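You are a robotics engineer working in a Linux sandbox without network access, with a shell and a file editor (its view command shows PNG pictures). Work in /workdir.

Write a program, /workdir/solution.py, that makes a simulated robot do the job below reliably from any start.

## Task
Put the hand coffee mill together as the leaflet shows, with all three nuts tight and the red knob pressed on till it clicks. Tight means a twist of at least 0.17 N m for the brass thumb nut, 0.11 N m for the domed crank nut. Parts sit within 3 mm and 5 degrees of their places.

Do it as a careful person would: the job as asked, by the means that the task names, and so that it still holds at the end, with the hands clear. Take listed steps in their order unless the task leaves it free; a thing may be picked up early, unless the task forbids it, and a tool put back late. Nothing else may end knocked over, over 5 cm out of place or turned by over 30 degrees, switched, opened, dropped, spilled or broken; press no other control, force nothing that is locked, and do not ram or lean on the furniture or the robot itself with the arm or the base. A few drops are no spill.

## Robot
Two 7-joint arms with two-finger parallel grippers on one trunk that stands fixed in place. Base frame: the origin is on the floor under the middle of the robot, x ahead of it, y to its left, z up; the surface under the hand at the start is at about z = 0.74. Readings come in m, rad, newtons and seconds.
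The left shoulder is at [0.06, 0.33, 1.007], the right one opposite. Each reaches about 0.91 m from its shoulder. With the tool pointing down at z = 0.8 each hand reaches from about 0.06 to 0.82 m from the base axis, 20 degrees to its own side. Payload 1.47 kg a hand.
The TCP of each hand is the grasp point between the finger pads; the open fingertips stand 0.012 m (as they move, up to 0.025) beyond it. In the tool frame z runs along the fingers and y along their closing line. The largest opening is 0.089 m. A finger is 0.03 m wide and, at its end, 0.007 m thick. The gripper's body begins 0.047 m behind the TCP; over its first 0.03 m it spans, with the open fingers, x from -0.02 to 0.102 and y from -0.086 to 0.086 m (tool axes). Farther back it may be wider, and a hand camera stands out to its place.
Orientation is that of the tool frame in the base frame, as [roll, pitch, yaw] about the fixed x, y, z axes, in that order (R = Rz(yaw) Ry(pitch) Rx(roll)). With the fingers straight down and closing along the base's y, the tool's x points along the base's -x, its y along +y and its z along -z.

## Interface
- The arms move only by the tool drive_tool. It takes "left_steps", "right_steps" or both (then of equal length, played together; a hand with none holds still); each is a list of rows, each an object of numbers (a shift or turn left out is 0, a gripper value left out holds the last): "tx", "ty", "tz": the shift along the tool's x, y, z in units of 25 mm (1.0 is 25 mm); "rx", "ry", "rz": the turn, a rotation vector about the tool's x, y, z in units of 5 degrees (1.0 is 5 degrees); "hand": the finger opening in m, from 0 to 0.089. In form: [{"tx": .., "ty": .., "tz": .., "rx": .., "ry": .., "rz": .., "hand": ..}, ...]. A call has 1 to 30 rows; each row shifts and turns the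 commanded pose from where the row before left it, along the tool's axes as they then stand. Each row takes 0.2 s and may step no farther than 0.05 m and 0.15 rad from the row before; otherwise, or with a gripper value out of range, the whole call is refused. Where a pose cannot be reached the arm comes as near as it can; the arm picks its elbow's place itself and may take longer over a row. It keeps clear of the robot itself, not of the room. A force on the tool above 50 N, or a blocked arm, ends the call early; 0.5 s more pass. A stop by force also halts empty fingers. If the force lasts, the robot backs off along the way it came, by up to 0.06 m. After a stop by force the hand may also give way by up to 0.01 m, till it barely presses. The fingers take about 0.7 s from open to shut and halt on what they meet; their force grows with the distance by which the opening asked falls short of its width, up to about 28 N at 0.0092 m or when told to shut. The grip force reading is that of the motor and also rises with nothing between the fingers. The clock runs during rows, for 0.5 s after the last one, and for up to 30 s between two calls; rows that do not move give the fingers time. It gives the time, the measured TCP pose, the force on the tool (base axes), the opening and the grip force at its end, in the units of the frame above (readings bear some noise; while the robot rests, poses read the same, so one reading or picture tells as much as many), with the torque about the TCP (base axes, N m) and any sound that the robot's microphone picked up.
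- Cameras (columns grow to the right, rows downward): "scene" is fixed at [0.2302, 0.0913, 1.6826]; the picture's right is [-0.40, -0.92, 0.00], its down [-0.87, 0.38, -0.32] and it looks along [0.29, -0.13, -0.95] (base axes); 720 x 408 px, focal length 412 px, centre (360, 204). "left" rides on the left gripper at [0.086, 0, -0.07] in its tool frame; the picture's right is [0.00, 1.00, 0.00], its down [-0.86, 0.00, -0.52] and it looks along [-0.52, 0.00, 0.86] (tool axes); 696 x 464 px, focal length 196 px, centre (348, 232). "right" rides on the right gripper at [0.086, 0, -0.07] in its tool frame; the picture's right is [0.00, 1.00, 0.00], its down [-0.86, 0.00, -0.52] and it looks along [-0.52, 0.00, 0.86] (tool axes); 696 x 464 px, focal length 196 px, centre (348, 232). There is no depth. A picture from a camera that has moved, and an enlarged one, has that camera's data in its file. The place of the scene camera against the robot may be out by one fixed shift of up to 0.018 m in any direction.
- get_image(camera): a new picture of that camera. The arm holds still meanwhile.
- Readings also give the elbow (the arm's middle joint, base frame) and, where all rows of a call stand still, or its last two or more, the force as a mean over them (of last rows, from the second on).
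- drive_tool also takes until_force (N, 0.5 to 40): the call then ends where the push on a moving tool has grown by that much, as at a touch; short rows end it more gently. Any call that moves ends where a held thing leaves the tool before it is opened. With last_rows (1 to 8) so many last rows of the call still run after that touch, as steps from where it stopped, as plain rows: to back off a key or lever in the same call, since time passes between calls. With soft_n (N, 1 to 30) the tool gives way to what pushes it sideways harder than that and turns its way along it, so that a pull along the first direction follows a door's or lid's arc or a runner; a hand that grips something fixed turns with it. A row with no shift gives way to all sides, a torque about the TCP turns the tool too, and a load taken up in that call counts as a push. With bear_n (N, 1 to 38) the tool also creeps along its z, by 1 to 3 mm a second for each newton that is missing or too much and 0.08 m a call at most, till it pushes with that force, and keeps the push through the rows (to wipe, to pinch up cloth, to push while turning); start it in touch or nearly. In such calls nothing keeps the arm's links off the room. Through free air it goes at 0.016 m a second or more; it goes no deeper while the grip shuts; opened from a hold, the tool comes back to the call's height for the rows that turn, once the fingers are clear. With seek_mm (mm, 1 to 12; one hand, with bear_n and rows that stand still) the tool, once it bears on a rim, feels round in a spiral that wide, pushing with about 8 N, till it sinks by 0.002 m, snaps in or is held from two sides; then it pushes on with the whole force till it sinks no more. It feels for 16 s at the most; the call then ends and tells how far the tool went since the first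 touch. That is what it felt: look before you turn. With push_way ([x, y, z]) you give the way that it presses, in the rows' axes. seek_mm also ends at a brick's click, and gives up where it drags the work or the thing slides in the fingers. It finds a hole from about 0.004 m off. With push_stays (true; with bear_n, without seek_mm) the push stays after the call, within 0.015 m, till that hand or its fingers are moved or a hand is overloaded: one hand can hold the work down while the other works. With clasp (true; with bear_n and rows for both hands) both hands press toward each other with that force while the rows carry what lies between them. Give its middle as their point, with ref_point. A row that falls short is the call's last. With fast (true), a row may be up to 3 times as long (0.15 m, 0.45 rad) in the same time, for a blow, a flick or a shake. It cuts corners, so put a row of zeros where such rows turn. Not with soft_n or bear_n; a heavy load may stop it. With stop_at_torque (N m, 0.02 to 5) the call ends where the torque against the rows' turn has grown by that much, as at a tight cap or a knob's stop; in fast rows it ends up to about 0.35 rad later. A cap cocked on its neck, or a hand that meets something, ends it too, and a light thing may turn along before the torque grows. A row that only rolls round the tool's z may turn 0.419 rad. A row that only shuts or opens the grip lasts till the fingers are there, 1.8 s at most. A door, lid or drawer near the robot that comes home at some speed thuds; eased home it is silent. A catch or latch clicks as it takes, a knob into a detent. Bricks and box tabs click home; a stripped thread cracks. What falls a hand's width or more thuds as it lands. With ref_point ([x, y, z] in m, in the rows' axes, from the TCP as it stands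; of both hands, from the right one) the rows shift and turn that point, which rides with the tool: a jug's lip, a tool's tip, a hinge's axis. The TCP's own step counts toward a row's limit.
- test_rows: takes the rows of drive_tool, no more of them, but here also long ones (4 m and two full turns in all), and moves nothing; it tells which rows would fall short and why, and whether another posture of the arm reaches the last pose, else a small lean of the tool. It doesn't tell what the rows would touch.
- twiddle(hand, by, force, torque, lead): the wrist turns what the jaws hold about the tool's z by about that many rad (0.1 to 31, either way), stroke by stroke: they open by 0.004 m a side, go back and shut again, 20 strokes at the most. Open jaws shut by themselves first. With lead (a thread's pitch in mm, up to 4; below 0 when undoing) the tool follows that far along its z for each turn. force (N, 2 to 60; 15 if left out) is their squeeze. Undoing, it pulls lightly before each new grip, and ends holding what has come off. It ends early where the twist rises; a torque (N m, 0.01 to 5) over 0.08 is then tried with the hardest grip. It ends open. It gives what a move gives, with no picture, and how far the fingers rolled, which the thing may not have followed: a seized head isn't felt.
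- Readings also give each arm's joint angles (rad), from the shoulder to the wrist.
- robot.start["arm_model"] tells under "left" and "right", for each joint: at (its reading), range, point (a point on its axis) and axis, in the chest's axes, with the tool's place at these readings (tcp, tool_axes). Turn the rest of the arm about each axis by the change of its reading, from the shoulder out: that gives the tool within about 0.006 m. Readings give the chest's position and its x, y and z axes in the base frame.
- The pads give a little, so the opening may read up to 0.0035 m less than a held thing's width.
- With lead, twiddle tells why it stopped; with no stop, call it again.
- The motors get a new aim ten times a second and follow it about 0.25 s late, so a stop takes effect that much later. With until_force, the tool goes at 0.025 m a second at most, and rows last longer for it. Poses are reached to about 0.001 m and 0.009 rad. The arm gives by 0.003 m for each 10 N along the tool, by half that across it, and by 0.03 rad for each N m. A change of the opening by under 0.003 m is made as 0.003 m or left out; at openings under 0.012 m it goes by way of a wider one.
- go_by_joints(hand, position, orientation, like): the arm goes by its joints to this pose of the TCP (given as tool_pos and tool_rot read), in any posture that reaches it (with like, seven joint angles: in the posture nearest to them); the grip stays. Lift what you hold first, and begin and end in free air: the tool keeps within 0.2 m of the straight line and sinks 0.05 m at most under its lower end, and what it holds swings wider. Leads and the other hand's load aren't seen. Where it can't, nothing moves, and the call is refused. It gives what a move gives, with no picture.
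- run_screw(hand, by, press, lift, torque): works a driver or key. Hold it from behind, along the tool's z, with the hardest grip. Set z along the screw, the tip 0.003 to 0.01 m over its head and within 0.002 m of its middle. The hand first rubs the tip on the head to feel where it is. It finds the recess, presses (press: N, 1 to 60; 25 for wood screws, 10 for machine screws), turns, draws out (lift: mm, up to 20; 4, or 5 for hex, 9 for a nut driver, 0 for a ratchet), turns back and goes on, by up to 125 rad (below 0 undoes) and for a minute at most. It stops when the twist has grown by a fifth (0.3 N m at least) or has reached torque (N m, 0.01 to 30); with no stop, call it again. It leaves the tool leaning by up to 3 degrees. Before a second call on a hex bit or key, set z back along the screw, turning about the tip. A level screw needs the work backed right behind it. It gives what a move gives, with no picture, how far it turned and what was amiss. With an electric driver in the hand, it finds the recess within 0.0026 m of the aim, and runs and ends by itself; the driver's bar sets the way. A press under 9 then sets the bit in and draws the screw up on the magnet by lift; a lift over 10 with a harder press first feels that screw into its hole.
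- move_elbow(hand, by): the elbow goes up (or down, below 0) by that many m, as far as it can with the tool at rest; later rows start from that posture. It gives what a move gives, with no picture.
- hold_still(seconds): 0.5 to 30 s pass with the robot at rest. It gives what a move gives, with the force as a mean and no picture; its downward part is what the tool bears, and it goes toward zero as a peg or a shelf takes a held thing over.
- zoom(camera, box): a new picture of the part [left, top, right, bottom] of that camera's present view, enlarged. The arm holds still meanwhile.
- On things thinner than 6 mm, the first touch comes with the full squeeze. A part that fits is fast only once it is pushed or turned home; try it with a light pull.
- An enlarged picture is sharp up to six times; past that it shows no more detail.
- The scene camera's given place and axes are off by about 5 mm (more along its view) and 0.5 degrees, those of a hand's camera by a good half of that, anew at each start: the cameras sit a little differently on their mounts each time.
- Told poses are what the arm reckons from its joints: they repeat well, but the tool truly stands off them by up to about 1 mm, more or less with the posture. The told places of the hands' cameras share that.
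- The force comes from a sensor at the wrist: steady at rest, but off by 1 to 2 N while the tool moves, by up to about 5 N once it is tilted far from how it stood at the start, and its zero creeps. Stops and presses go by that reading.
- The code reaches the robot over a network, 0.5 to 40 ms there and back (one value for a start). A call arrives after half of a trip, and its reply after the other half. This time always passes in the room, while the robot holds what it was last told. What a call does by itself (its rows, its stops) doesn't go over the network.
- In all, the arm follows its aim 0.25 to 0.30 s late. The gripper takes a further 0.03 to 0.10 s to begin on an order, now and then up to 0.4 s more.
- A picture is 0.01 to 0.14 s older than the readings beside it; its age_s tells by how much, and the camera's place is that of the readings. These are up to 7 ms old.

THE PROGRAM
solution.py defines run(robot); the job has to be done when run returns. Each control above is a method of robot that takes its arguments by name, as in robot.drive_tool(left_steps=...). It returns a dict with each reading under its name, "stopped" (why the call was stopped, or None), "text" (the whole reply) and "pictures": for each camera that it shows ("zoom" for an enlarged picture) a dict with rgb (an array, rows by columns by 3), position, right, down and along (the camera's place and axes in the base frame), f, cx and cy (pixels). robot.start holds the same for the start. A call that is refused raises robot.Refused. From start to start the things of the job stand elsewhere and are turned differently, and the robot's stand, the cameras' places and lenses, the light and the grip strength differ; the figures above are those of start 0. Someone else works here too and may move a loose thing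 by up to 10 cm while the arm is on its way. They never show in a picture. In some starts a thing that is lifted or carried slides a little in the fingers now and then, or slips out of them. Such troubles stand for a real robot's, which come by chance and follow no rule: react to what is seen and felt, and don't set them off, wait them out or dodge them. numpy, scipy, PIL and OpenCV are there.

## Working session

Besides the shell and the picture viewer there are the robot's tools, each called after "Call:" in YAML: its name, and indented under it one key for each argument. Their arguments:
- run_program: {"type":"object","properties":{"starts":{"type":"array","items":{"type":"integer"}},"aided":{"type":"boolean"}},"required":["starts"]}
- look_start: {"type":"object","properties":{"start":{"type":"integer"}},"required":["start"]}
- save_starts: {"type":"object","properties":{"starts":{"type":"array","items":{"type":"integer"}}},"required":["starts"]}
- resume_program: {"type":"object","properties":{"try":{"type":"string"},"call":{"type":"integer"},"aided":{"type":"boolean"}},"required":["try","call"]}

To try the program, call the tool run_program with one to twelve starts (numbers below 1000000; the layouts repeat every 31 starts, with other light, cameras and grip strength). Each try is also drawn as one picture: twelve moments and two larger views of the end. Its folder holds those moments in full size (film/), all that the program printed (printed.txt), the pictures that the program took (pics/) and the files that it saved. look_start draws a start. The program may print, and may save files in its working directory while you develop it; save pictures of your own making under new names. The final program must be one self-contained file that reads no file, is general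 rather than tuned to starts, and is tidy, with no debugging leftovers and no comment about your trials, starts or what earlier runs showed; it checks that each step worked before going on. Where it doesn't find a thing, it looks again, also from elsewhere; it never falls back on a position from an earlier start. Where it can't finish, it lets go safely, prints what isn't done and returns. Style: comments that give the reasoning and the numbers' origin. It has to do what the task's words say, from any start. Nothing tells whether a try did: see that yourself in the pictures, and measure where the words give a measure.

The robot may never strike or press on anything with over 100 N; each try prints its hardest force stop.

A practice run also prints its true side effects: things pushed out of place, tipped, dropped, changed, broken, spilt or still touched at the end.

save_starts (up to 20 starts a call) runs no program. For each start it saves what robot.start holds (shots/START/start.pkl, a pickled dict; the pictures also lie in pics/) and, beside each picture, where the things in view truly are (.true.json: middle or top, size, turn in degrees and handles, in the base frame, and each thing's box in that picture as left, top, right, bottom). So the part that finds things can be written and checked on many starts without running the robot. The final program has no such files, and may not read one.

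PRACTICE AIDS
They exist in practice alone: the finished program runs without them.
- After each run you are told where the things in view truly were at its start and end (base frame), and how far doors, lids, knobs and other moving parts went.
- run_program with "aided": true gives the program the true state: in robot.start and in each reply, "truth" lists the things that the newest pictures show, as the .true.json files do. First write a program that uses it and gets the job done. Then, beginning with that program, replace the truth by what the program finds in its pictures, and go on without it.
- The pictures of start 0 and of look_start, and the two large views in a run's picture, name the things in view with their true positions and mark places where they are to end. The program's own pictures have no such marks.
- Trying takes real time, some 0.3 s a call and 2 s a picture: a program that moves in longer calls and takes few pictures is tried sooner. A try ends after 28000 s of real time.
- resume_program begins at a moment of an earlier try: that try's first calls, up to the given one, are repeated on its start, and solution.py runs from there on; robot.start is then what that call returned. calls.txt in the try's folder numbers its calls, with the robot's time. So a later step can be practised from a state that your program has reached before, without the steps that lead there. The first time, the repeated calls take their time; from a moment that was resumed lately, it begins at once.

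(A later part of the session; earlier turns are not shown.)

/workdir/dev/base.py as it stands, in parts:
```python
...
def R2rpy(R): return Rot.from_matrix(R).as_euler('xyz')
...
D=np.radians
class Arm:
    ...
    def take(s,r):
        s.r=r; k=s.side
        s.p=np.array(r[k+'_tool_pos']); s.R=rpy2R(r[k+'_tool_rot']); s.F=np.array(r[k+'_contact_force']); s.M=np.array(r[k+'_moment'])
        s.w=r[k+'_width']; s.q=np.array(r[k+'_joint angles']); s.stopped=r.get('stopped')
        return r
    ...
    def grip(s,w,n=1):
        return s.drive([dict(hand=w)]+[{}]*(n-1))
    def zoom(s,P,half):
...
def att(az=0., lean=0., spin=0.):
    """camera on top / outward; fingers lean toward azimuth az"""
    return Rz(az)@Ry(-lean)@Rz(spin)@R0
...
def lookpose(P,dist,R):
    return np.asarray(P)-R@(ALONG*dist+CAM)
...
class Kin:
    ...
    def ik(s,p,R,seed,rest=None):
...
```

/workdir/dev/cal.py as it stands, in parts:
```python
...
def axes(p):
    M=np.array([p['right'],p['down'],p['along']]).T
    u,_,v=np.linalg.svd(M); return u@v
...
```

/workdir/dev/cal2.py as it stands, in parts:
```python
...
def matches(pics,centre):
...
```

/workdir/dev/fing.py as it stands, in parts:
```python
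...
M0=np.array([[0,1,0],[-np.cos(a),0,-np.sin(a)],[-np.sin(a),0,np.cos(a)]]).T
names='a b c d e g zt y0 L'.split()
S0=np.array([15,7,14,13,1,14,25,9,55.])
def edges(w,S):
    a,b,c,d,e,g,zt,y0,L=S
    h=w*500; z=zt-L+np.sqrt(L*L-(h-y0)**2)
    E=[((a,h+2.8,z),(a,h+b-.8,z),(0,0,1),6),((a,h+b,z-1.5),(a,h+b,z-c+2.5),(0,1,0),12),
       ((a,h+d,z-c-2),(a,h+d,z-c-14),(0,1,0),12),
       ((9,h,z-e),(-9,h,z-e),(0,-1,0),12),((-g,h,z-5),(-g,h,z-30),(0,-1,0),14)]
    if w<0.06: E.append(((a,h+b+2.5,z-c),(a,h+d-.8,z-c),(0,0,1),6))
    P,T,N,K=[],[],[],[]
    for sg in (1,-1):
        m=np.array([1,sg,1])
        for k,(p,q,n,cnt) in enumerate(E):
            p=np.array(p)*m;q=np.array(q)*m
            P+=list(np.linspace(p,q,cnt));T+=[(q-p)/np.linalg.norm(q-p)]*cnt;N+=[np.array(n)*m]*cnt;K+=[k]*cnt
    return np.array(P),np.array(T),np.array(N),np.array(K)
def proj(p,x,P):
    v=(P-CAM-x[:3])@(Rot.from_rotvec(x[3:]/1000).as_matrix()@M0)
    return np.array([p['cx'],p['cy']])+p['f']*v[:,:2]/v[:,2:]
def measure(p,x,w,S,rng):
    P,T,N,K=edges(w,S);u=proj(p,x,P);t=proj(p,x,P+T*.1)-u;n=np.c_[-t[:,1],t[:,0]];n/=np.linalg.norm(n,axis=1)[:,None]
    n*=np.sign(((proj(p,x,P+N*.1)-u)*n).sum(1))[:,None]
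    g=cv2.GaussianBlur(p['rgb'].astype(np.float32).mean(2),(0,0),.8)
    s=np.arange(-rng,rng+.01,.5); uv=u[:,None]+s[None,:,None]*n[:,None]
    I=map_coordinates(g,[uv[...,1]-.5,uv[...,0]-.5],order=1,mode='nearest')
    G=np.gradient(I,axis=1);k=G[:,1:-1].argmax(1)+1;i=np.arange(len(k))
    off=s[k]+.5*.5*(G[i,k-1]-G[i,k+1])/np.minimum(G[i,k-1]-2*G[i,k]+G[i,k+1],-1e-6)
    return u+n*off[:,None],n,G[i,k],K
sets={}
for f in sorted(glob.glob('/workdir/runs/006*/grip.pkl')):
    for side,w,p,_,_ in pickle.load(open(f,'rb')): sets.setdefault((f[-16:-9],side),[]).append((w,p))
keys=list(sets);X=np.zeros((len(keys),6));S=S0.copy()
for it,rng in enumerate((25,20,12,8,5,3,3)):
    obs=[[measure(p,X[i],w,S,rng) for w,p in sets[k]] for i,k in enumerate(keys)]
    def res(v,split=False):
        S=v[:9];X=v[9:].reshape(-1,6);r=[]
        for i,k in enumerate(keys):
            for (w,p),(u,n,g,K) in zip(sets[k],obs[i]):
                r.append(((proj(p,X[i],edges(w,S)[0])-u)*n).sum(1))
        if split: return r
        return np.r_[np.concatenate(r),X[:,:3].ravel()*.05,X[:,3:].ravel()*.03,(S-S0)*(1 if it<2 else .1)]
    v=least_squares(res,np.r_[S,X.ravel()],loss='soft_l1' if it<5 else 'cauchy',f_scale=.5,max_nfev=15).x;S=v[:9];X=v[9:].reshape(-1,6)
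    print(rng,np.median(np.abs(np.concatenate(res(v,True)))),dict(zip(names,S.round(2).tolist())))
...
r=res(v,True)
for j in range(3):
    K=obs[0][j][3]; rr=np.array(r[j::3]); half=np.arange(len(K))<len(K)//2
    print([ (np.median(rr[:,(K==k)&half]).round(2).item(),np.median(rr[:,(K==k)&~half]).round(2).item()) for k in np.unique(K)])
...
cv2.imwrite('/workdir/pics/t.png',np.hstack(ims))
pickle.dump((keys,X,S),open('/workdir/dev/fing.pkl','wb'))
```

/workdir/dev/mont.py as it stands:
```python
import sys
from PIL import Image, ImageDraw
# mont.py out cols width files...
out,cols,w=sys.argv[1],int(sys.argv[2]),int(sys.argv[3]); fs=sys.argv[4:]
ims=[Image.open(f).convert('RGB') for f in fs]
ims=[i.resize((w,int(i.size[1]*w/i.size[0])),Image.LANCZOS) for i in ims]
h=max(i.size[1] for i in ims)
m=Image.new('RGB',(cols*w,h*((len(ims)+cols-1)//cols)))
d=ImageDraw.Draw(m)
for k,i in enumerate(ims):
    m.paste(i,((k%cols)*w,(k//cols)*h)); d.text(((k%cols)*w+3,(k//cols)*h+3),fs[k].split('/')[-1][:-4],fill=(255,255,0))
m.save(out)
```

View /workdir/pics/t.png

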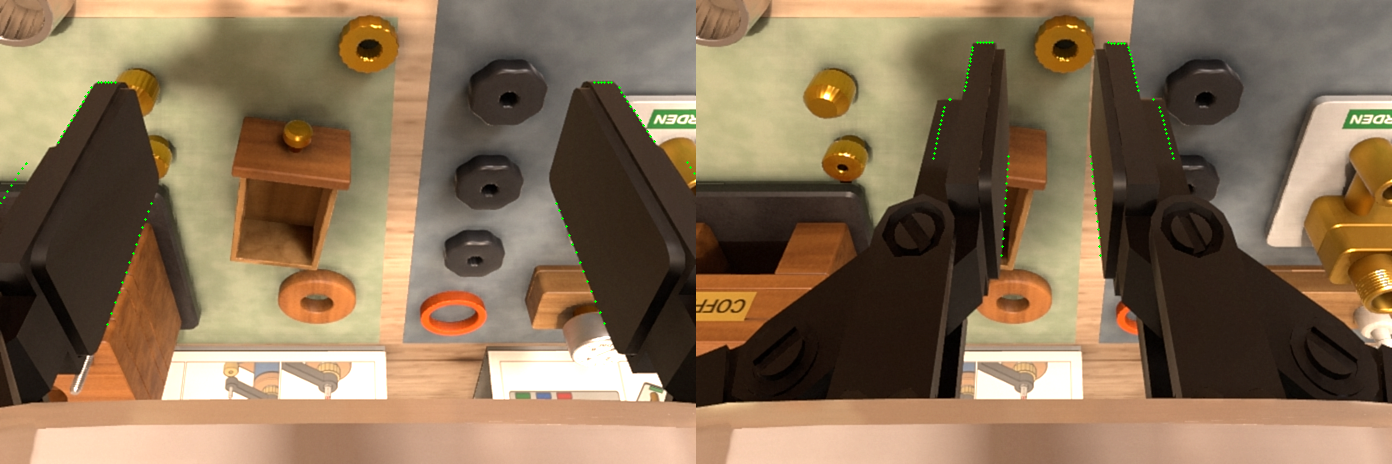

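```bash
cd /workdir; python3 - <<'EOF'
s=open('dev/fing.py').read()
s=s.replace("names='a b c d e g zt y0 L'.split()","names='sl b c d e g pad y0 L'.split()")
s=s.replace("S0=np.array([15,7,14,13,1,14,25,9,55.])","S0=np.array([0.5,7.2,18,10.8,0,14.9,0,9,55.])")
s=s.replace("a,b,c,d,e,g,zt,y0,L=S","sl,b,c,d,e,g,pad,y0,L=S;a=15;zt=25")
s=s.replace("((a,h+d,z-c-2),(a,h+d,z-c-14),(0,1,0),12)","((a,h+d+sl/7,z-c-2),(a,h+d+sl,z-c-14),(0,1,0),12)")
s=s.replace("((9,h,z-e),(-9,h,z-e),(0,-1,0),12),((-g,h,z-5),(-g,h,z-30),(0,-1,0),14)","((9,h+pad,z-e),(-9,h+pad,z-e),(0,-1,0),12),((-g,h+pad,z-5),(-g,h+pad,z-30),(0,-1,0),14)")
s=s.replace("(S-S0)*(1 if it<2 else .1)","(S-S0)*.3")
s=s.replace("v=least_squares(res,np.r_[S,X.ravel()],loss='soft_l1' if it<5 else 'cauchy',f_scale=.5,max_nfev=15).x;S=v[:9];X=v[9:].reshape(-1,6)",
"""v=np.r_[S,X.ravel()]
    for _ in range(3):
        r0=res(v);W=1/np.sqrt(1+(r0/(rng/6))**2);W[-len(v):]=1
        v=least_squares(lambda v:res(v)*W,v,max_nfev=3).x
    S=v[:9];X=v[9:].reshape(-1,6)""")
open('dev/fing.py','w').write(s)
EOF
python3 dev/fing.py
```

```text
25 2.496362558505763 {'sl': 0.69, 'b': 7.45, 'c': 18.34, 'd': 10.86, 'e': 0.39, 'g': 14.61, 'pad': 0.12, 'y0': 7.78, 'L': 57.37}
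20 1.4984342327604516 {'sl': 1.08, 'b': 7.5, 'c': 17.7, 'd': 10.62, 'e': 0.5, 'g': 14.35, 'pad': 0.14, 'y0': 9.49, 'L': 54.61}
12 0.7643017207268217 {'sl': 1.09, 'b': 7.25, 'c': 17.63, 'd': 10.08, 'e': -0.32, 'g': 14.98, 'pad': 0.12, 'y0': 9.6, 'L': 54.38}
8 0.4843024114176006 {'sl': 0.79, 'b': 7.11, 'c': 17.8, 'd': 9.9, 'e': -0.91, 'g': 15.41, 'pad': 0.1, 'y0': 9.63, 'L': 53.96}
5 0.4041400593068157 {'sl': 0.53, 'b': 7.06, 'c': 17.89, 'd': 9.89, 'e': -1.18, 'g': 15.56, 'pad': 0.1, 'y0': 9.5, 'L': 54.03}
3 0.36187469749493506 {'sl': 0.36, 'b': 7.04, 'c': 17.96, 'd': 9.92, 'e': -1.25, 'g': 15.6, 'pad': 0.1, 'y0': 9.52, 'L': 53.84}
3 0.34337795762200557 {'sl': 0.29, 'b': 7.04, 'c': 17.98, 'd': 9.93, 'e': -1.26, 'g': 15.59, 'pad': 0.09, 'y0': 9.5, 'L': 53.89}
[[ -1.65  -1.21   2.26  -0.06  -2.91   2.06]
 [ -4.     1.14   2.26   5.61  -8.63  -1.04]
 [ -5.15   3.5    6.44  -5.34   6.65   4.13]
 [ -2.32  -2.54  -7.25 -33.01  89.57  -4.11]
 [ -0.25  -0.02  -1.15  -2.61   8.73  -3.56]
 [  2.97   0.93  -4.79   0.61  -2.77  -3.88]]
[(-0.29, -0.02), (-0.05, -0.04), (-0.44, 0.2), (0.03, 0.02), (-0.02, -0.04)]
[(0.04, 0.31), (0.2, 0.03), (0.15, 0.4), (-0.09, -0.03), (-0.07, 0.12), (0.01, -0.31)]
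[(-0.16, 0.04), (0.04, -0.04), (-0.21, -0.98), (0.12, 0.01), (-0.03, 0.15), (0.19, 0.05)]
```

```bash
cd /workdir; python3 - <<'EOF'
s=open('dev/fing.py').read()
s=s.replace("'sl b c d e g pad y0 L'","'sl b c d e g pad y0 L bx bz'").replace("0,9,55.])","0,9,55.,20,-47])").replace("pad,y0,L=S","pad,y0,L,bx,bz=S")
s=s.replace("v[:9]","v[:11]").replace("v[9:]","v[11:]")
s=s.replace("    P,T,N,K=[],[],[],[]","    if w<0.03: E.append(((bx,h+4,bz),(bx,h+14,bz),(-1,0,0),16))\n    P,T,N,K=[],[],[],[]")
s=s.replace("for it,rng in enumerate((25,20,12,8,5,3,3)):","""def coarse(ws):
    G=[cv2.GaussianBlur(np.log(p['rgb'].astype(np.float32).mean(2)+8),(0,0),2.5) for w,p in ws]
    best=[]
    for d in np.mgrid[-7:7.1:.7,-7:7.1:.7,-6:6.1:2].reshape(3,-1).T:
        x=np.r_[M0@d,0,0,0];sc=0
        for (w,p),g,(P,T,N,K) in zip(ws,G,[edges(w,S) for w,p in ws] if not best else EE):
            k=K<6
            a=proj(p,x,(P+N*.8)[k]).astype(int).clip(0,[695,463]);b=proj(p,x,(P-N*.8)[k]).astype(int).clip(0,[695,463])
            sc+=np.clip(g[a[:,1],a[:,0]]-g[b[:,1],b[:,0]],-.3,.3).sum()
        if not best: EE=[edges(w,S) for w,p in ws]
        best.append((sc,tuple(x)))
    return max(best)[1]
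X=np.array([coarse(sets[k]) for k in keys]);print(X[:,:3])
for it,rng in enumerate((12,12,8,5,3,3,3,3)):""")
s=s.replace("(S-S0)*.3","(S-S0)*np.r_[[.1]*10,10]")
s=s.replace("measure(p,X[i],w,S,rng)","measure(p,X[i],w,S,rng,it<2)").replace("def measure(p,x,w,S,rng):","def measure(p,x,w,S,rng,wide=False):")
s=s.replace("s=np.arange(-rng,rng+.01,.5); uv=u[:,None]+s[None,:,None]*n[:,None]","s=np.arange(-rng,rng+.01,.5); n=n*np.where((K==6)&wide,3,1)[:,None]; uv=u[:,None]+s[None,:,None]*n[:,None]")
s=s.replace("return u+n*off[:,None],n,G[i,k],K","return u+n*off[:,None],n/np.linalg.norm(n,axis=1)[:,None],G[i,k],K")
s+="""
for i,k in enumerate(keys):
    J=np.array([(res(v+np.eye(len(v))[11+6*i+j]*.01)-res(v))/.01 for j in range(6)]).T
    print(np.sqrt(np.diag(np.linalg.inv(J.T@J))),np.median(np.abs(np.concatenate(r[3*i:3*i+3]))).round(2))
"""
open('dev/fing.py','w').write(s)
EOF
python3 dev/fing.py
```

```text
[[-1.03 -1.4   1.71]
 [-3.43  0.7   0.26]
 [-3.1   3.5   5.14]
 [ 4.96  0.7   5.33]
 [ 0.6   0.7   0.36]
 [ 3.1   1.4  -5.14]]
12 0.5519501160352644 {'sl': 0.99, 'b': 7.18, 'c': 17.74, 'd': 10.37, 'e': -0.74, 'g': 15.11, 'pad': 0.07, 'y0': 9.01, 'L': 55.39, 'bx': 27.71, 'bz': -47.08}
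12 0.504263089133455 {'sl': 1.44, 'b': 7.17, 'c': 17.73, 'd': 9.99, 'e': -0.86, 'g': 15.28, 'pad': 0.09, 'y0': 9.15, 'L': 54.85, 'bx': 30.99, 'bz': -47.0}
8 0.4216064828861926 {'sl': 1.65, 'b': 7.09, 'c': 17.77, 'd': 9.7, 'e': -1.05, 'g': 15.41, 'pad': 0.08, 'y0': 9.27, 'L': 54.47, 'bx': 30.71, 'bz': -46.97}
5 0.39950520662553546 {'sl': 1.67, 'b': 7.05, 'c': 17.84, 'd': 9.59, 'e': -1.16, 'g': 15.51, 'pad': 0.07, 'y0': 9.3, 'L': 54.28, 'bx': 30.24, 'bz': -46.96}
3 0.3800372734496233 {'sl': 1.57, 'b': 7.03, 'c': 17.9, 'd': 9.58, 'e': -1.22, 'g': 15.55, 'pad': 0.08, 'y0': 9.29, 'L': 54.27, 'bx': 30.05, 'bz': -46.97}
3 0.3777879921391911 {'sl': 1.5, 'b': 7.04, 'c': 17.91, 'd': 9.56, 'e': -1.21, 'g': 15.55, 'pad': 0.07, 'y0': 9.28, 'L': 54.32, 'bx': 29.96, 'bz': -46.97}
3 0.36676519248426087 {'sl': 1.38, 'b': 7.03, 'c': 17.92, 'd': 9.58, 'e': -1.22, 'g': 15.56, 'pad': 0.07, 'y0': 9.25, 'L': 54.39, 'bx': 29.91, 'bz': -46.97}
3 0.3667777307940071 {'sl': 1.32, 'b': 7.04, 'c': 17.92, 'd': 9.59, 'e': -1.2, 'g': 15.55, 'pad': 0.07, 'y0': 9.25, 'L': 54.41, 'bx': 29.91, 'bz': -46.97}
[[ -1.72  -1.3    2.15  -0.57  -2.06   1.62]
 [ -4.25   0.88   1.97   3.69  -5.41  -2.14]
 [ -5.54   3.43   5.83  -5.06  13.15   3.18]
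 [  3.33   0.27   2.24  -2.33  31.55  -3.69]
 [  0.62   0.3   -0.12  -0.45  -3.21  -2.19]
 [  3.71   1.12  -4.05   1.48 -11.62  -2.74]]
[(-0.09, 0.22), (-0.12, 0.02), (-0.02, -0.16), (-0.02, 0.04), (0.01, -0.04)]
[(0.08, 0.08), (0.19, -0.05), (0.65, 1.24), (-0.05, -0.08), (-0.04, 0.09), (-0.23, -0.51)]
[(-0.13, 0.06), (0.05, 0.01), (-0.72, -1.14), (0.04, -0.01), (0.04, 0.17), (0.2, -0.12), (0.11, -0.07)]
[0.06 0.12 0.03 0.66 0.77 0.85] 0.31
[0.06 0.12 0.03 0.67 0.75 0.83] 0.33
[0.06 0.1  0.03 0.57 0.74 0.78] 0.48
[0.07 0.12 0.04 0.62 0.79 0.88] 0.56
[0.07 0.13 0.04 0.7  0.78 0.89] 0.33
[0.07 0.15 0.04 0.78 0.81 0.94] 0.31
```

```bash
cd /workdir; cat >> dev/fing.py <<'EOF'
ims=[]
for i in (2,3,4,5):
    w,p=sets[keys[i]][2]
    im=p['rgb'][...,::-1].copy();im=cv2.convertScaleAbs(im,alpha=1.6)
    for u in proj(p,X[i],edges(w,S)[0]): cv2.circle(im,(int(u[0]*16-8),int(u[1]*16-8)),16,(0,255,0),-1,shift=4)
    ims.append(im[:,170:520])
cv2.imwrite('/workdir/pics/t.png',np.hstack(ims))
EOF
python3 dev/fing.py >/dev/null
```

```text
(no output)
```

View /workdir/pics/t.png

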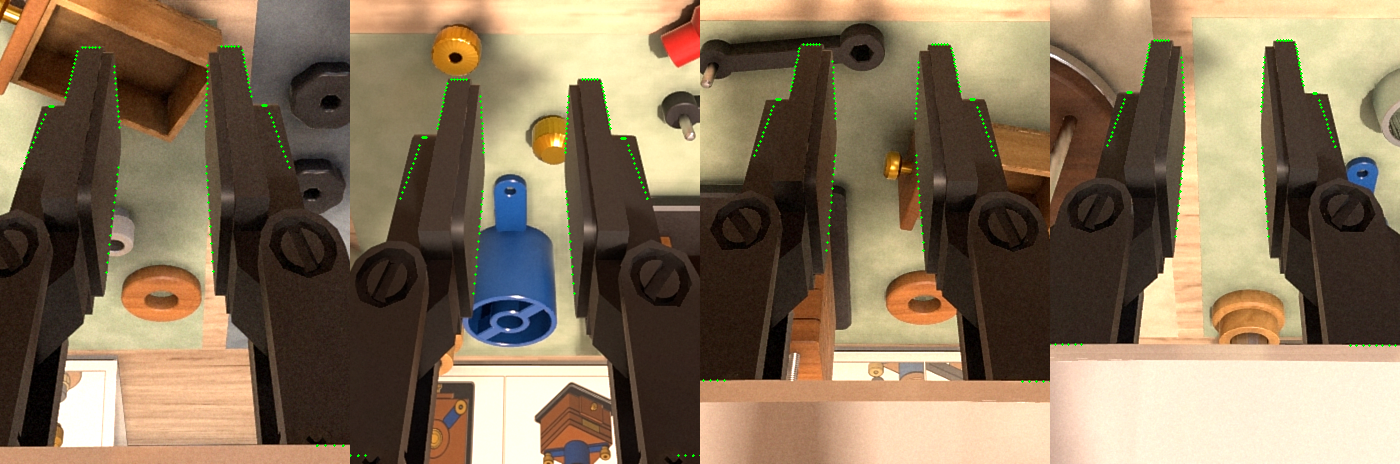

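```bash
cd /workdir; python3 - <<'EOF'
s=open('dev/fing.py').read()
s=s.replace("S0=np.array([0.5,7.2,18,10.8,0,14.9,0,9,55.,20,-47])","S0=np.array([0,7.0,18,12,-1,15.5,0,9.2,54.5,30,-47])")
s=s.replace("return u+n*off[:,None],n/np.linalg.norm(n,axis=1)[:,None],G[i,k],K","return u+n*off[:,None],n/np.linalg.norm(n,axis=1)[:,None]*(G[i,k]>1)[:,None],G[i,k],K")
open('dev/fing.py','w').write(s)
EOF
python3 dev/fing.py | tail -17
```

```text
3 0.16096922716066808 {'sl': 0.04, 'b': 7.0, 'c': 17.99, 'd': 11.54, 'e': -1.23, 'g': 15.56, 'pad': 0.05, 'y0': 9.11, 'L': 54.74, 'bx': 30.01, 'bz': -46.97}
3 0.16311916498022538 {'sl': 0.04, 'b': 7.0, 'c': 17.99, 'd': 11.54, 'e': -1.22, 'g': 15.55, 'pad': 0.05, 'y0': 9.11, 'L': 54.74, 'bx': 30.01, 'bz': -46.97}
[[ -1.77  -1.06   2.21   0.43  -2.15   3.15]
 [ -4.28   0.87   2.03   3.55  -5.65  -2.22]
 [ -5.49   2.95   5.92  -7.39  11.85   0.33]
 [  3.79   0.32   3.09  -1.64  23.94  -3.66]
 [  0.58   0.17  -0.06  -1.13  -3.35  -2.95]
 [  3.62   0.88  -3.97   0.28 -11.46  -3.99]]
[(-0.17, 0.19), (-0.06, 0.0), (0.0, 0.0), (-0.03, 0.04), (0.0, -0.02)]
[(0.06, 0.0), (0.0, 0.0), (0.0, 0.0), (-0.04, -0.07), (0.0, 0.02), (0.14, 0.0)]
[(-0.03, 0.09), (0.1, 0.0), (-0.04, 0.08), (0.05, 0.0), (0.02, 0.0), (-0.02, -0.17), (0.0, 0.0)]
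[0.08 0.13 0.03 0.72 0.83 0.92] 0.16
[0.08 0.13 0.03 0.71 0.82 0.9 ] 0.21
[0.07 0.12 0.03 0.61 0.82 0.87] 0.23
[0.1  0.16 0.08 0.93 1.17 0.99] 0.19
[0.08 0.14 0.04 0.76 0.87 0.97] 0.09
[0.09 0.16 0.04 0.84 0.89 0.99] 0.18
```

```bash
cd /workdir; cat > dev/fing2.py <<'EOF'
src=open('/workdir/dev/fing.py').read().split("sets={}")[0]
exec(src)
from PIL import Image
sets={}
for f in sorted(glob.glob('/workdir/runs/006*/grip.pkl')):
    for side,w,p,_,_ in pickle.load(open(f,'rb')): sets.setdefault((f[-16:-9],side),[]).append((w,p))
keys,X,S=pickle.load(open('/workdir/dev/fing.pkl','rb'))
print([(k,[(p['f'],p['cx'],p['cy']) for w,p in sets[k]][0]) for k in keys])
for i,k in enumerate(keys):
    obs=[measure(p,X[i],w,S,3) for w,p in sets[k]]
    for free in (0,1,2):
        def res(v):
            r=[]
            for (w,p),(u,n,g,K) in zip(sets[k],obs):
                q=proj(p,v[:6],edges(w,S)[0]); c=np.array([p['cx'],p['cy']]); d=(q-c)/p['f']
                q=c+p['f']*d*(1+v[6]/100*(free==1)+v[7]/100*(free==2)*(d**2).sum(1))[:,None]
                r.append(((q-u)*n).sum(1))
            return np.r_[np.concatenate(r),v[6:]*.001]
        s=least_squares(res,np.r_[X[i],0,0],loss='soft_l1',f_scale=.3)
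        print(k,free,s.x,round(s.cost,2))
EOF
python3 dev/fing2.py; python3 dev/cal2.py | grep -A1 ^004 | cut -c1-150
```

```text
[(('start31', 'left'), (525.6, 348.0, -7.6)), (('start31', 'right'), (525.6, 348.0, -7.6)), (('start33', 'left'), (525.6, 348.0, -7.6)), (('start33', 'right'), (525.6, 348.0, -7.6)), (('start34', 'left'), (525.6, 348.0, -7.6)), (('start34', 'right'), (525.6, 348.0, -7.6))]
('start31', 'left') 0 [-1.77 -1.08  2.21  0.38 -2.07  2.99  0.    0.  ] 26947.35
('start31', 'left') 1 [-1.51 -1.1   2.15  0.36 -3.92  2.86  0.25  0.  ] 26947.15
('start31', 'left') 2 [-1.8  -1.09  2.33  0.42 -2.47  2.9   0.   -0.34] 26947.16
('start31', 'right') 0 [-4.25  0.8   2.03  3.2  -5.83 -2.68  0.    0.  ] 90842.02
('start31', 'right') 1 [ -3.39   0.75   1.8    2.94 -11.53  -2.88   0.79   0.  ] 90840.82
('start31', 'right') 2 [-4.23  0.79  1.98  3.14 -5.63 -2.71  0.    0.2 ] 90841.97
('start33', 'left') 0 [-5.46  2.84  5.93 -7.89 11.69 -0.43  0.    0.  ] 50716.37
('start33', 'left') 1 [-4.95  2.84  5.85 -7.91  7.58 -0.37  0.5   0.  ] 50715.66
('start33', 'left') 2 [-5.42  2.9   5.72 -7.29 12.53 -0.26  0.    0.55] 50715.86
('start33', 'right') 0 [ 3.76  0.31  3.07 -1.75 24.07 -3.65  0.    0.  ] 52.54
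('start33', 'right') 1 [ 4.52  0.31  2.96 -1.67 18.49 -3.58  0.69  0.  ] 51.72
('start33', 'right') 2 [ 3.75  0.31  3.04 -1.74 24.26 -3.64  0.    0.08] 52.53
('start34', 'left') 0 [ 0.59  0.18 -0.06 -1.1  -3.3  -2.82  0.    0.  ] 21.4
('start34', 'left') 1 [-0.05  0.19  0.1  -1.09  1.12 -2.76 -0.58  0.  ] 20.56
('start34', 'left') 2 [ 0.65  0.19 -0.34 -0.96 -2.32 -2.76  0.    0.9 ] 20.06
('start34', 'right') 0 [  3.68   0.92  -3.96   0.35 -11.92  -3.59   0.     0.  ] 46.01
('start34', 'right') 1 [ 2.77  0.91 -3.66  0.44 -6.5  -3.8  -0.82  0.  ] 44.52
('start34', 'right') 2 [  3.72   0.94  -4.24   0.65 -10.8   -3.64   0.     0.98] 45.25
004_start0 2681 0.47452356100144055 [  0.53  -0.37  -0.35 -16.76  -0.23   4.75   0.  ] [-1.22  3.63] [ 5.18 -0.51]
(180, 0) [ 0.62 -0.99  1.88  4.7  16.42  3.21] 592 [ 86.6   -0.36 -69.7 ] [-0.  0.  0.] 0.042
--
004_start4 3919 0.28551873202640043 [ 1.45 -1.38  0.54 -0.82 -2.6  -0.19  0.  ] [-0.02  0.61] [ 1.31 -0.34]
(180, 0) [-0.05 -0.25 -0.04 -0.04 -0.07 -0.51] 895 [ 86.54   0.8  -69.53] [-0.  0. -0.] 0.024
```

```bash
cd /workdir; sed -i 's/    return u+n\*off\[:,None\],n\/np/    off=np.clip(off,-rng,rng)\n    return u+n*off[:,None],n\/np/' dev/fing.py; python3 - <<'EOF'
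s=open('/workdir/dev/fing.py').read()
s=s.replace("keys=list(sets)","""from PIL import Image
for side,ids in (('right',((6,.0887),(9,.06),(15,.0121))),('left',((22,.0887),(25,.06),(31,.0121)))):
    for i,w in ids:
        p=json.load(open(f'/workdir/runs/005_start0/pics/{i:03d}_zoom.json'));p['rgb']=np.array(Image.open(f'/workdir/runs/005_start0/pics/{i:03d}_zoom.png').convert('RGB'))
        sets.setdefault(('0',side),[]).append((w,p))
keys=list(sets)""")
s=s.replace("for j in range(3):\n    K=obs[0][j][3]; rr=np.array(r[j::3])","for j in range(3):\n    K=obs[0][j][3]; rr=np.array(r[j:18:3])")
open('/workdir/dev/fing.py','w').write(s)
EOF
python3 dev/fing.py | tail -20 | head -9
cat > dev/cal3.py <<'EOF'
exec(open('/workdir/dev/cal2.py').read().split("for run in")[0])
keys,X,S=pickle.load(open('/workdir/dev/fing.pkl','rb'))
a=np.radians(31.13)
M0=np.array([[0,1,0],[-np.cos(a),0,-np.sin(a)],[-np.sin(a),0,np.cos(a)]]).T
x=X[6]; x0=np.r_[M0.T@x[:3],M0.T@x[3:]]/1000; print('finger, camera axes',x0*1000)
d=[x for x in pickle.load(open(f'/workdir/runs/004_start0/calib.pkl','rb')) if x[0]=='right']
pics=[x[2] for x in d]
I,J,A,B=matches(pics,(0.55,-0.03))
Ms=np.array([axes(p) for p in pics]);Cs=np.array([p['position'] for p in pics]);p=pics[0]
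def epi(x):
    def rays(uv):
        v=(uv-[p['cx'],p['cy']])/(p['f']*(1+x[6]))
        return np.c_[v,np.ones(len(uv))]
    a,b=rays(A),rays(B)
    M=Ms@Rot.from_rotvec(x[3:6]).as_matrix();C=Cs+Ms@x[:3]
    da=np.einsum('nij,nj->ni',M[I],a);db=np.einsum('nij,nj->ni',M[J],b)
    n=np.cross(da,db);n/=np.linalg.norm(n,axis=1)[:,None]
    gap=(n*(C[I]-C[J])).sum(1)
    t=np.einsum('ni,ni->n',np.cross(C[J]-C[I],db),n)/np.linalg.norm(np.cross(da,db),axis=1)
    return gap*1000,(C[I]+da*t[:,None])[:,2]
for nm,x in (('told',np.zeros(7)),('finger',np.r_[x0,0])):
    g,z=epi(x);print(nm,np.median(np.abs(g)),np.percentile(z,[10,25,50,75,90])*1000)
for fr in (0,1):
    s=least_squares(lambda x:np.r_[epi(np.r_[x[:6],x[6]*fr])[0],x[6]*1e-3],np.r_[x0,0],loss='soft_l1',f_scale=.5,x_scale=1e-3)
    g,z=epi(s.x);print('free',s.x*1000,np.median(np.abs(g)),np.percentile(z,[10,25,50,75,90])*1000)
EOF
cd dev; python3 cal3.py
```

```text
3 0.18527654384583922 {'sl': 0.05, 'b': 6.95, 'c': 17.96, 'd': 11.56, 'e': -1.17, 'g': 15.49, 'pad': 0.0, 'y0': 9.1, 'L': 54.74, 'bx': 29.92, 'bz': -46.96}
[[-1.91 -1.01  2.16  0.57 -0.88  3.54]
 [-4.47  0.95  1.99  3.83 -4.18 -1.62]
 [-5.63  3.02  5.88 -6.91 13.15  0.62]
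 [ 3.61  0.38  3.03 -1.49 25.39 -3.14]
 [ 0.42  0.14 -0.11 -1.29 -2.02 -3.05]
 [ 3.4   0.75 -4.02 -0.36 -9.82 -4.77]
 [ 2.33  1.68 -2.32 -4.05 -1.55 -0.6 ]
 [-3.59 -0.36  2.2   2.8   1.49 -1.57]]
finger, camera axes [ 1.68 -0.8  -3.19 -1.55  3.77  1.58]
told 1.703959445702112 [737.75 741.07 743.98 749.23 768.5 ]
finger 0.6312213534225772 [737.95 739.98 741.47 744.01 768.38]
free [ 0.6  -0.86 -7.03  0.43  7.36 -2.49  0.  ] 0.4886462454609525 [737.77 738.93 740.28 742.77 769.42]
free [ 0.6  -0.86 -7.04  0.43  7.35 -2.48  0.02] 0.4886436474222447 [737.77 738.93 740.27 742.77 769.42]
```

```bash
cd /workdir; cat > dev/meas.py <<'EOF'
import numpy as np, cv2, pickle, json
from PIL import Image
from scipy.spatial.transform import Rotation as Rot
from scipy.ndimage import map_coordinates
from scipy.optimize import minimize
np.set_printoptions(suppress=True,precision=2,linewidth=150)
a=np.radians(31.13)
M0=np.array([[0,1,0],[-np.cos(a),0,-np.sin(a)],[-np.sin(a),0,np.cos(a)]]).T
keys,X,S=pickle.load(open('/workdir/dev/fing.pkl','rb'))
CAL={'right':X[6],'left':X[7]}
class V:
    def __init__(s,f,side,cal=None):
        p=json.load(open(f+'.json'));s.rgb=np.array(Image.open(f+'.png').convert('RGB'))
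        M=np.array([p['right'],p['down'],p['along']]).T;u,_,v=np.linalg.svd(M);M=u@v
        Rt=M@M0.T;x=CAL[side] if cal is None else cal
        s.C=np.array(p['position'])*1000+Rt@x[:3];s.M=Rt@Rot.from_rotvec(x[3:]/1000).as_matrix()@M0
        s.f=p['f'];s.c=np.array([p['cx'],p['cy']])
    def proj(s,P):
        v=(P-s.C)@s.M;return s.c+s.f*v[...,:2]/v[...,2:]
    def hit(s,uv,z):
        d=s.M@np.r_[(np.array(uv)-s.c)/s.f,1];return s.C+d*(z-s.C[2])/d[2]
    def ray(s,uv):
        d=s.M@np.r_[(np.array(uv)-s.c)/s.f,1];return d/np.linalg.norm(d)
    def sheet(s,o,e1,e2,r1,r2,res,grid=10,gain=1.5):
        a=np.arange(r1[0],r1[1],res);b=np.arange(r2[1],r2[0],-res)
        P=np.array(o)+a[None,:,None]*np.array(e1)+b[:,None,None]*np.array(e2)
        uv=(s.proj(P)-.5).astype(np.float32)
        im=cv2.convertScaleAbs(cv2.remap(s.rgb,uv[...,0],uv[...,1],cv2.INTER_CUBIC)[...,::-1],alpha=gain)
        ov=im.copy()
        for g in range(int(np.ceil(r1[0]/grid))*grid,int(r1[1]),grid):
            x=int(round((g-r1[0])/res));cv2.line(ov,(x,0),(x,len(b)),(255,255,0));cv2.putText(im,str(g),(x+1,10),0,.35,(0,255,255))
        for g in range(int(np.ceil(r2[0]/grid))*grid,int(r2[1]),grid):
            y=int(round((r2[1]-g)/res));cv2.line(ov,(0,y),(len(a),y),(255,255,0));cv2.putText(im,str(g),(1,y-1),0,.35,(0,255,255))
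        return cv2.addWeighted(im,.8,ov,.2,0)
def tri(*obs):
    A=np.zeros((3,3));b=np.zeros(3)
    for v,uv in obs:
        d=v.ray(uv);Q=np.eye(3)-np.outer(d,d);A+=Q;b+=Q@v.C
    return np.linalg.solve(A,b)
def cat(ims,cols=None):
    cols=cols or len(ims);h=max(i.shape[0] for i in ims)
    rows=[np.hstack([np.pad(i,((0,h-i.shape[0]),(0,3),(0,0))) for i in ims[k:k+cols]]) for k in range(0,len(ims),cols)]
    w=max(r.shape[1] for r in rows)
    return np.vstack([np.pad(r,((0,3),(0,w-r.shape[1]),(0,0))) for r in rows])
EOF
cat > dev/e5.py <<'EOF'
def run(robot):
    L=Arm(robot,'left'); R=Arm(robot,'right')
    log=open('log.txt','w')
    K={A.side:Kin(robot.start,A.side) for A in (L,R)}
    def gj(A,p,Rr,seed=None):
        best=None
        for sd in ([A.q] if seed is None else [seed])+[[0.3,0.3,0,1.7,a,1,b] for a in (-1,0,1) for b in (-1.5,0,1.5)]:
            q,e=K[A.side].ik(np.array(p),Rr,sd)
            if e<1e-3: break
        try:
            A.take(robot.go_by_joints(hand=A.side,position=list(map(float,p)),orientation=list(map(float,R2rpy(Rr))),like=list(map(float,q))))
        except robot.Refused as x: print('refused',x,file=log)
        print(A.side,np.round(p,3),np.round(q,2),round(e,4),A.stopped,file=log)
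    def side(A,P,az,lean,dist,half):
        Rr=att(D(az),D(lean)); gj(A,lookpose(P,dist,Rr),Rr); A.zoom(P,half)
    gj(L,[0.35,0.4,1.05],att(0,D(20)),[0,0.3,0,1.7,0,1,0])
    gj(R,[0.42,-0.15,1.0],att(0,D(20)),[0,0.3,0,1.7,0,1,0])
    # spindle from the side
    side(R,[0.743,-0.24,0.83],0,100,0.24,0.075); R.zoom([0.743,-0.24,0.865],0.02); R.zoom([0.743,-0.24,0.77],0.02)
    robot.get_image(camera='right')
    # box front and from above
    side(R,[0.62,-0.035,0.79],0,90,0.26,0.075)
    robot.get_image(camera='right')
    side(R,[0.66,-0.035,0.83],20,35,0.22,0.085); R.zoom([0.66,-0.035,0.80],0.02)
    side(R,[0.66,-0.035,0.83],20,55,0.22,0.085); R.zoom([0.66,-0.035,0.80],0.02)
    side(R,[0.632,-0.179,0.77],20,35,0.22,0.085)
    gj(R,[0.35,-0.35,1.05],att(0,D(20)),[0,0.3,0,1.7,0,1,0])
    side(L,[0.565,0.121,0.76],-10,35,0.2,0.07)
    side(L,[0.565,0.121,0.76],-80,85,0.2,0.06)
    robot.get_image(camera='left')
    side(L,[0.343,0.128,0.75],-70,75,0.16,0.05)
    side(L,[0.414,-0.152,0.75],-70,100,0.2,0.02)
    L.zoom([0.493,0.041,0.75],0.02); L.zoom([0.491,-0.143,0.75],0.02)
EOF
cat dev/base.py dev/e5.py > solution.py
```

```text
(no output)
```

Call:
run_program:
  starts: [0]
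  aided: true

```text
start 0: the program ran to its end; ended at 34 s after 30 calls; force stops 2, the hardest at 50 N; side effects: manifold body is still touched; picture: runs/007_start0/film.png
truly, at the start (base frame, m): grounds drawer middle [0.565, 0.121, 0.759], turned -101.0 degrees; ring burr middle [0.43, -0.003, 0.752], turned 39.0 degrees; burr spindle middle [0.743, -0.24, 0.816], turned -90.0 degrees; bean hopper middle [0.632, -0.179, 0.765], turned -48.0 degrees; white bearing bush middle [0.414, -0.152, 0.751], turned -171.0 degrees; wooden hopper cover middle [0.706, 0.134, 0.745], turned -4.0 degrees; brass spacer collar middle [0.464, 0.169, 0.745], turned 39.0 degrees; crank arm middle [0.343, 0.128, 0.753], turned -159.0 degrees; brass thumb nut middle [0.544, 0.039, 0.749], turned -114.0 degrees; brass thumb nut middle [0.491, -0.143, 0.749], turned -144.0 degrees; domed crank nut middle [0.493, 0.041, 0.751], turned -115.0 degrees; red crank knob middle [0.659, -0.299, 0.754], turned 169.0 degrees; black handwheel middle [0.498, 0.248, 0.746], turned -90.0 degrees; black handwheel middle [0.574, 0.248, 0.746], turned -90.0 degrees; black handwheel middle [0.65, 0.248, 0.746], turned -90.0 degrees; coffee mill box middle [0.66, -0.035, 0.791], turned -90.0 degrees
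truly, at the end (base frame, m): grounds drawer middle [0.565, 0.121, 0.759], turned -101.0 degrees; ring burr middle [0.43, -0.003, 0.752], turned 39.0 degrees; burr spindle middle [0.743, -0.24, 0.816], turned -90.0 degrees; bean hopper middle [0.632, -0.179, 0.765], turned -48.0 degrees; white bearing bush middle [0.414, -0.152, 0.751], turned -171.0 degrees; wooden hopper cover middle [0.706, 0.134, 0.745], turned -4.0 degrees; brass spacer collar middle [0.464, 0.169, 0.745], turned 39.0 degrees; crank arm middle [0.343, 0.128, 0.753], turned -159.0 degrees; brass thumb nut middle [0.544, 0.039, 0.749], turned -114.0 degrees; brass thumb nut middle [0.491, -0.143, 0.749], turned -144.0 degrees; domed crank nut middle [0.493, 0.041, 0.751], turned -115.0 degrees; red crank knob middle [0.659, -0.299, 0.754], turned 169.0 degrees; black handwheel middle [0.498, 0.248, 0.746], turned -90.0 degrees; black handwheel middle [0.574, 0.248, 0.746], turned -90.0 degrees; black handwheel middle [0.65, 0.248, 0.746], turned -90.0 degrees; orange sealing ring middle [0.733, 0.242, 0.744], turned -90.0 degrees
solution.py:105: UserWarning: Gimbal lock detected. Setting third angle to zero since it is not possible to uniquely determine all angles.
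  Rr=att(D(az),D(lean)); gj(A,lookpose(P,dist,Rr),Rr); A.zoom(P,half)
```

```bash
cd /workdir; cat runs/007*/log.txt; python3 dev/mont.py pics/m1.png 4 400 $(ls runs/007*/pics/*.png | tail -n +4)
```

```text
left [0.35 0.4  1.05] [-0.3  -0.93 -0.01  2.63  0.11  1.11 -0.34] 0.0 None
right [ 0.42 -0.15  1.  ] [ 0.54 -0.47  0.    2.49 -0.24  0.83  0.68] 0.0 None
right [ 0.603 -0.24   0.844] [-1.59 -2.02  2.13  2.32  0.95 -0.94  1.38] 0.0 None
right [ 0.468 -0.035  0.839] [-0.45  1.6   1.08  2.55  2.87  2.14  1.86] 0.0 None
right [ 0.618 -0.05   0.943] [ 0.46  0.23 -0.    2.08 -0.28  0.23  0.36] 0.0 None
right [ 0.584 -0.063  0.921] [ 0.61  0.27 -0.    2.41  0.43 -0.53 -0.23] 0.0 None
right [ 0.59  -0.194  0.883] [ 0.33  0.15  0.02  2.38  0.72  0.   -0.73] 0.0 None
right [ 0.35 -0.35  1.05] [-0.09 -0.98 -0.    2.65  0.03  1.12 -0.1 ] 0.0 None
left [0.522 0.129 0.853] [-1.7  -0.24  2.03  2.54 -0.64 -0.13  0.9 ] 0.0 None
left [0.548 0.219 0.787] [-0.28  0.8   0.    1.99  1.44  1.52 -2.79] 0.0 None
left [0.321 0.189 0.764] [-0.46  1.09 -0.06  2.65 -1.56 -1.32 -0.62] 0.0 stopped (left hand): the force on the tool passed its limit at 50 N (the readings are from after the stop); the commanded pose is now the measured one
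left [ 0.379 -0.056  0.75 ] [ 0.91  0.99 -0.26  2.41  2.68  2.06 -3.05] 0.0001 stopped (left hand): the force on the tool passed its limit at 50 N (the readings are from after the stop); the commanded pose is now the measured one
```

View /workdir/pics/m1.png

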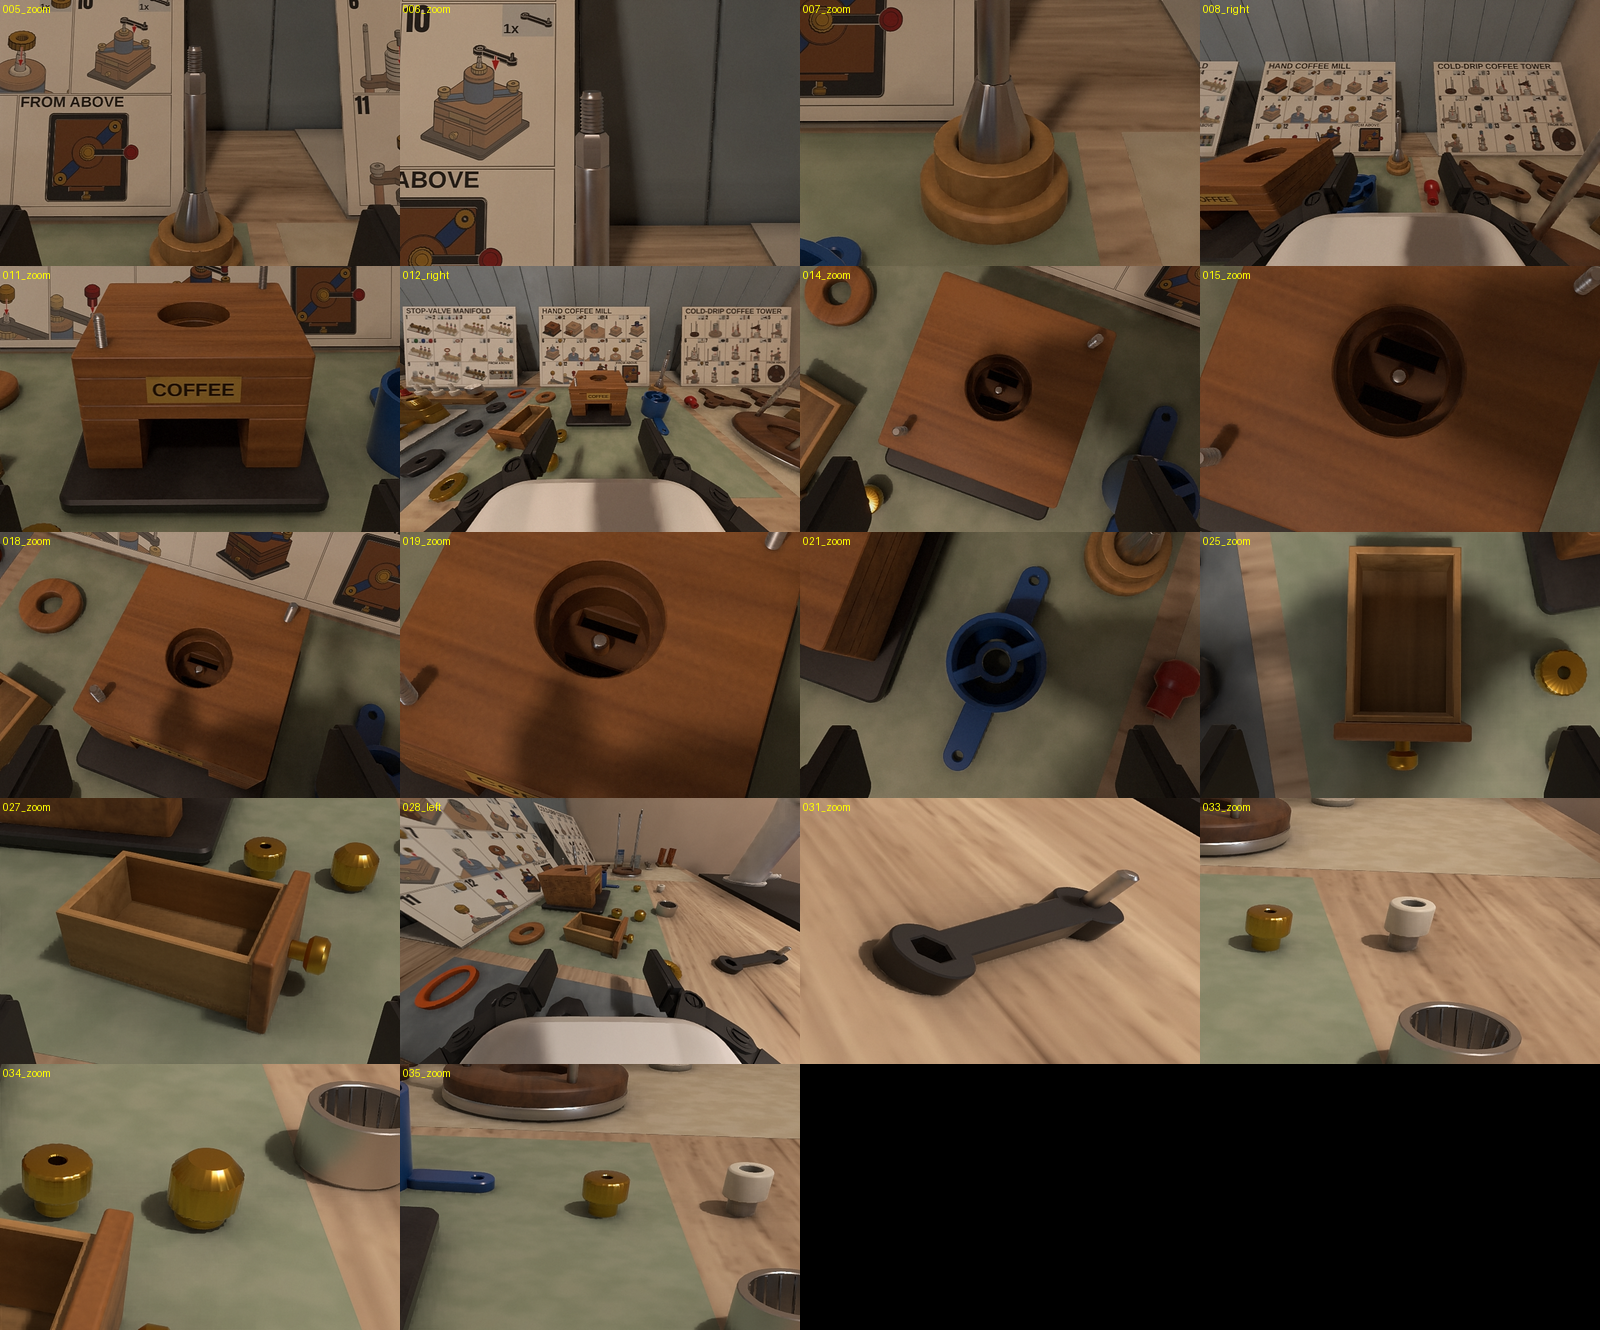

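```bash
cd /workdir/dev; cat > m1.py <<'EOF'
from meas import *
A='/workdir/runs/007_start0/pics/';B='/workdir/runs/003_start0/pics/'
def vert(v,o,r1,r2,res,grid=5):
    o=np.array(o,float);d=o-v.C;d[2]=0;d/=np.linalg.norm(d)
    return v.sheet(o,[d[1],-d[0],0],[0,0,1],r1,r2,res,grid)
ims=[vert(V(A+'006_zoom','right'),[743,-240,752],(-12,12),(85,135),.1,5),
 vert(V(A+'007_zoom','right'),[743,-240,752],(-30,30),(-25,55),.16,5),
 vert(V(A+'034_zoom','left'),[544,39,740],(-16,16),(-8,32),.1),
 vert(V(A+'034_zoom','left'),[493,41,740],(-16,16),(-8,32),.1),
 vert(V(A+'033_zoom','left'),[414,-152,740],(-16,16),(-8,32),.1)]
v=V(B+'073_zoom','right');c,s=np.cos(np.radians(169)),np.sin(np.radians(169))
ims.insert(2,v.sheet([659,-299,754],[-s,c,0],[-c,-s,0],(-18,18),(-24,24),.1,5))
v=V(A+'011_zoom','right')
ims.append(v.sheet([660-63,-35,740],[0,-1,0],[0,0,1],(-80,80),(-20,100),.3,10))
cv2.imwrite('/workdir/pics/t.png',cat([cat(ims[:3]+ims[6:]),cat(ims[3:6])],1))
EOF
python3 m1.py
```

```text
(no output)
```

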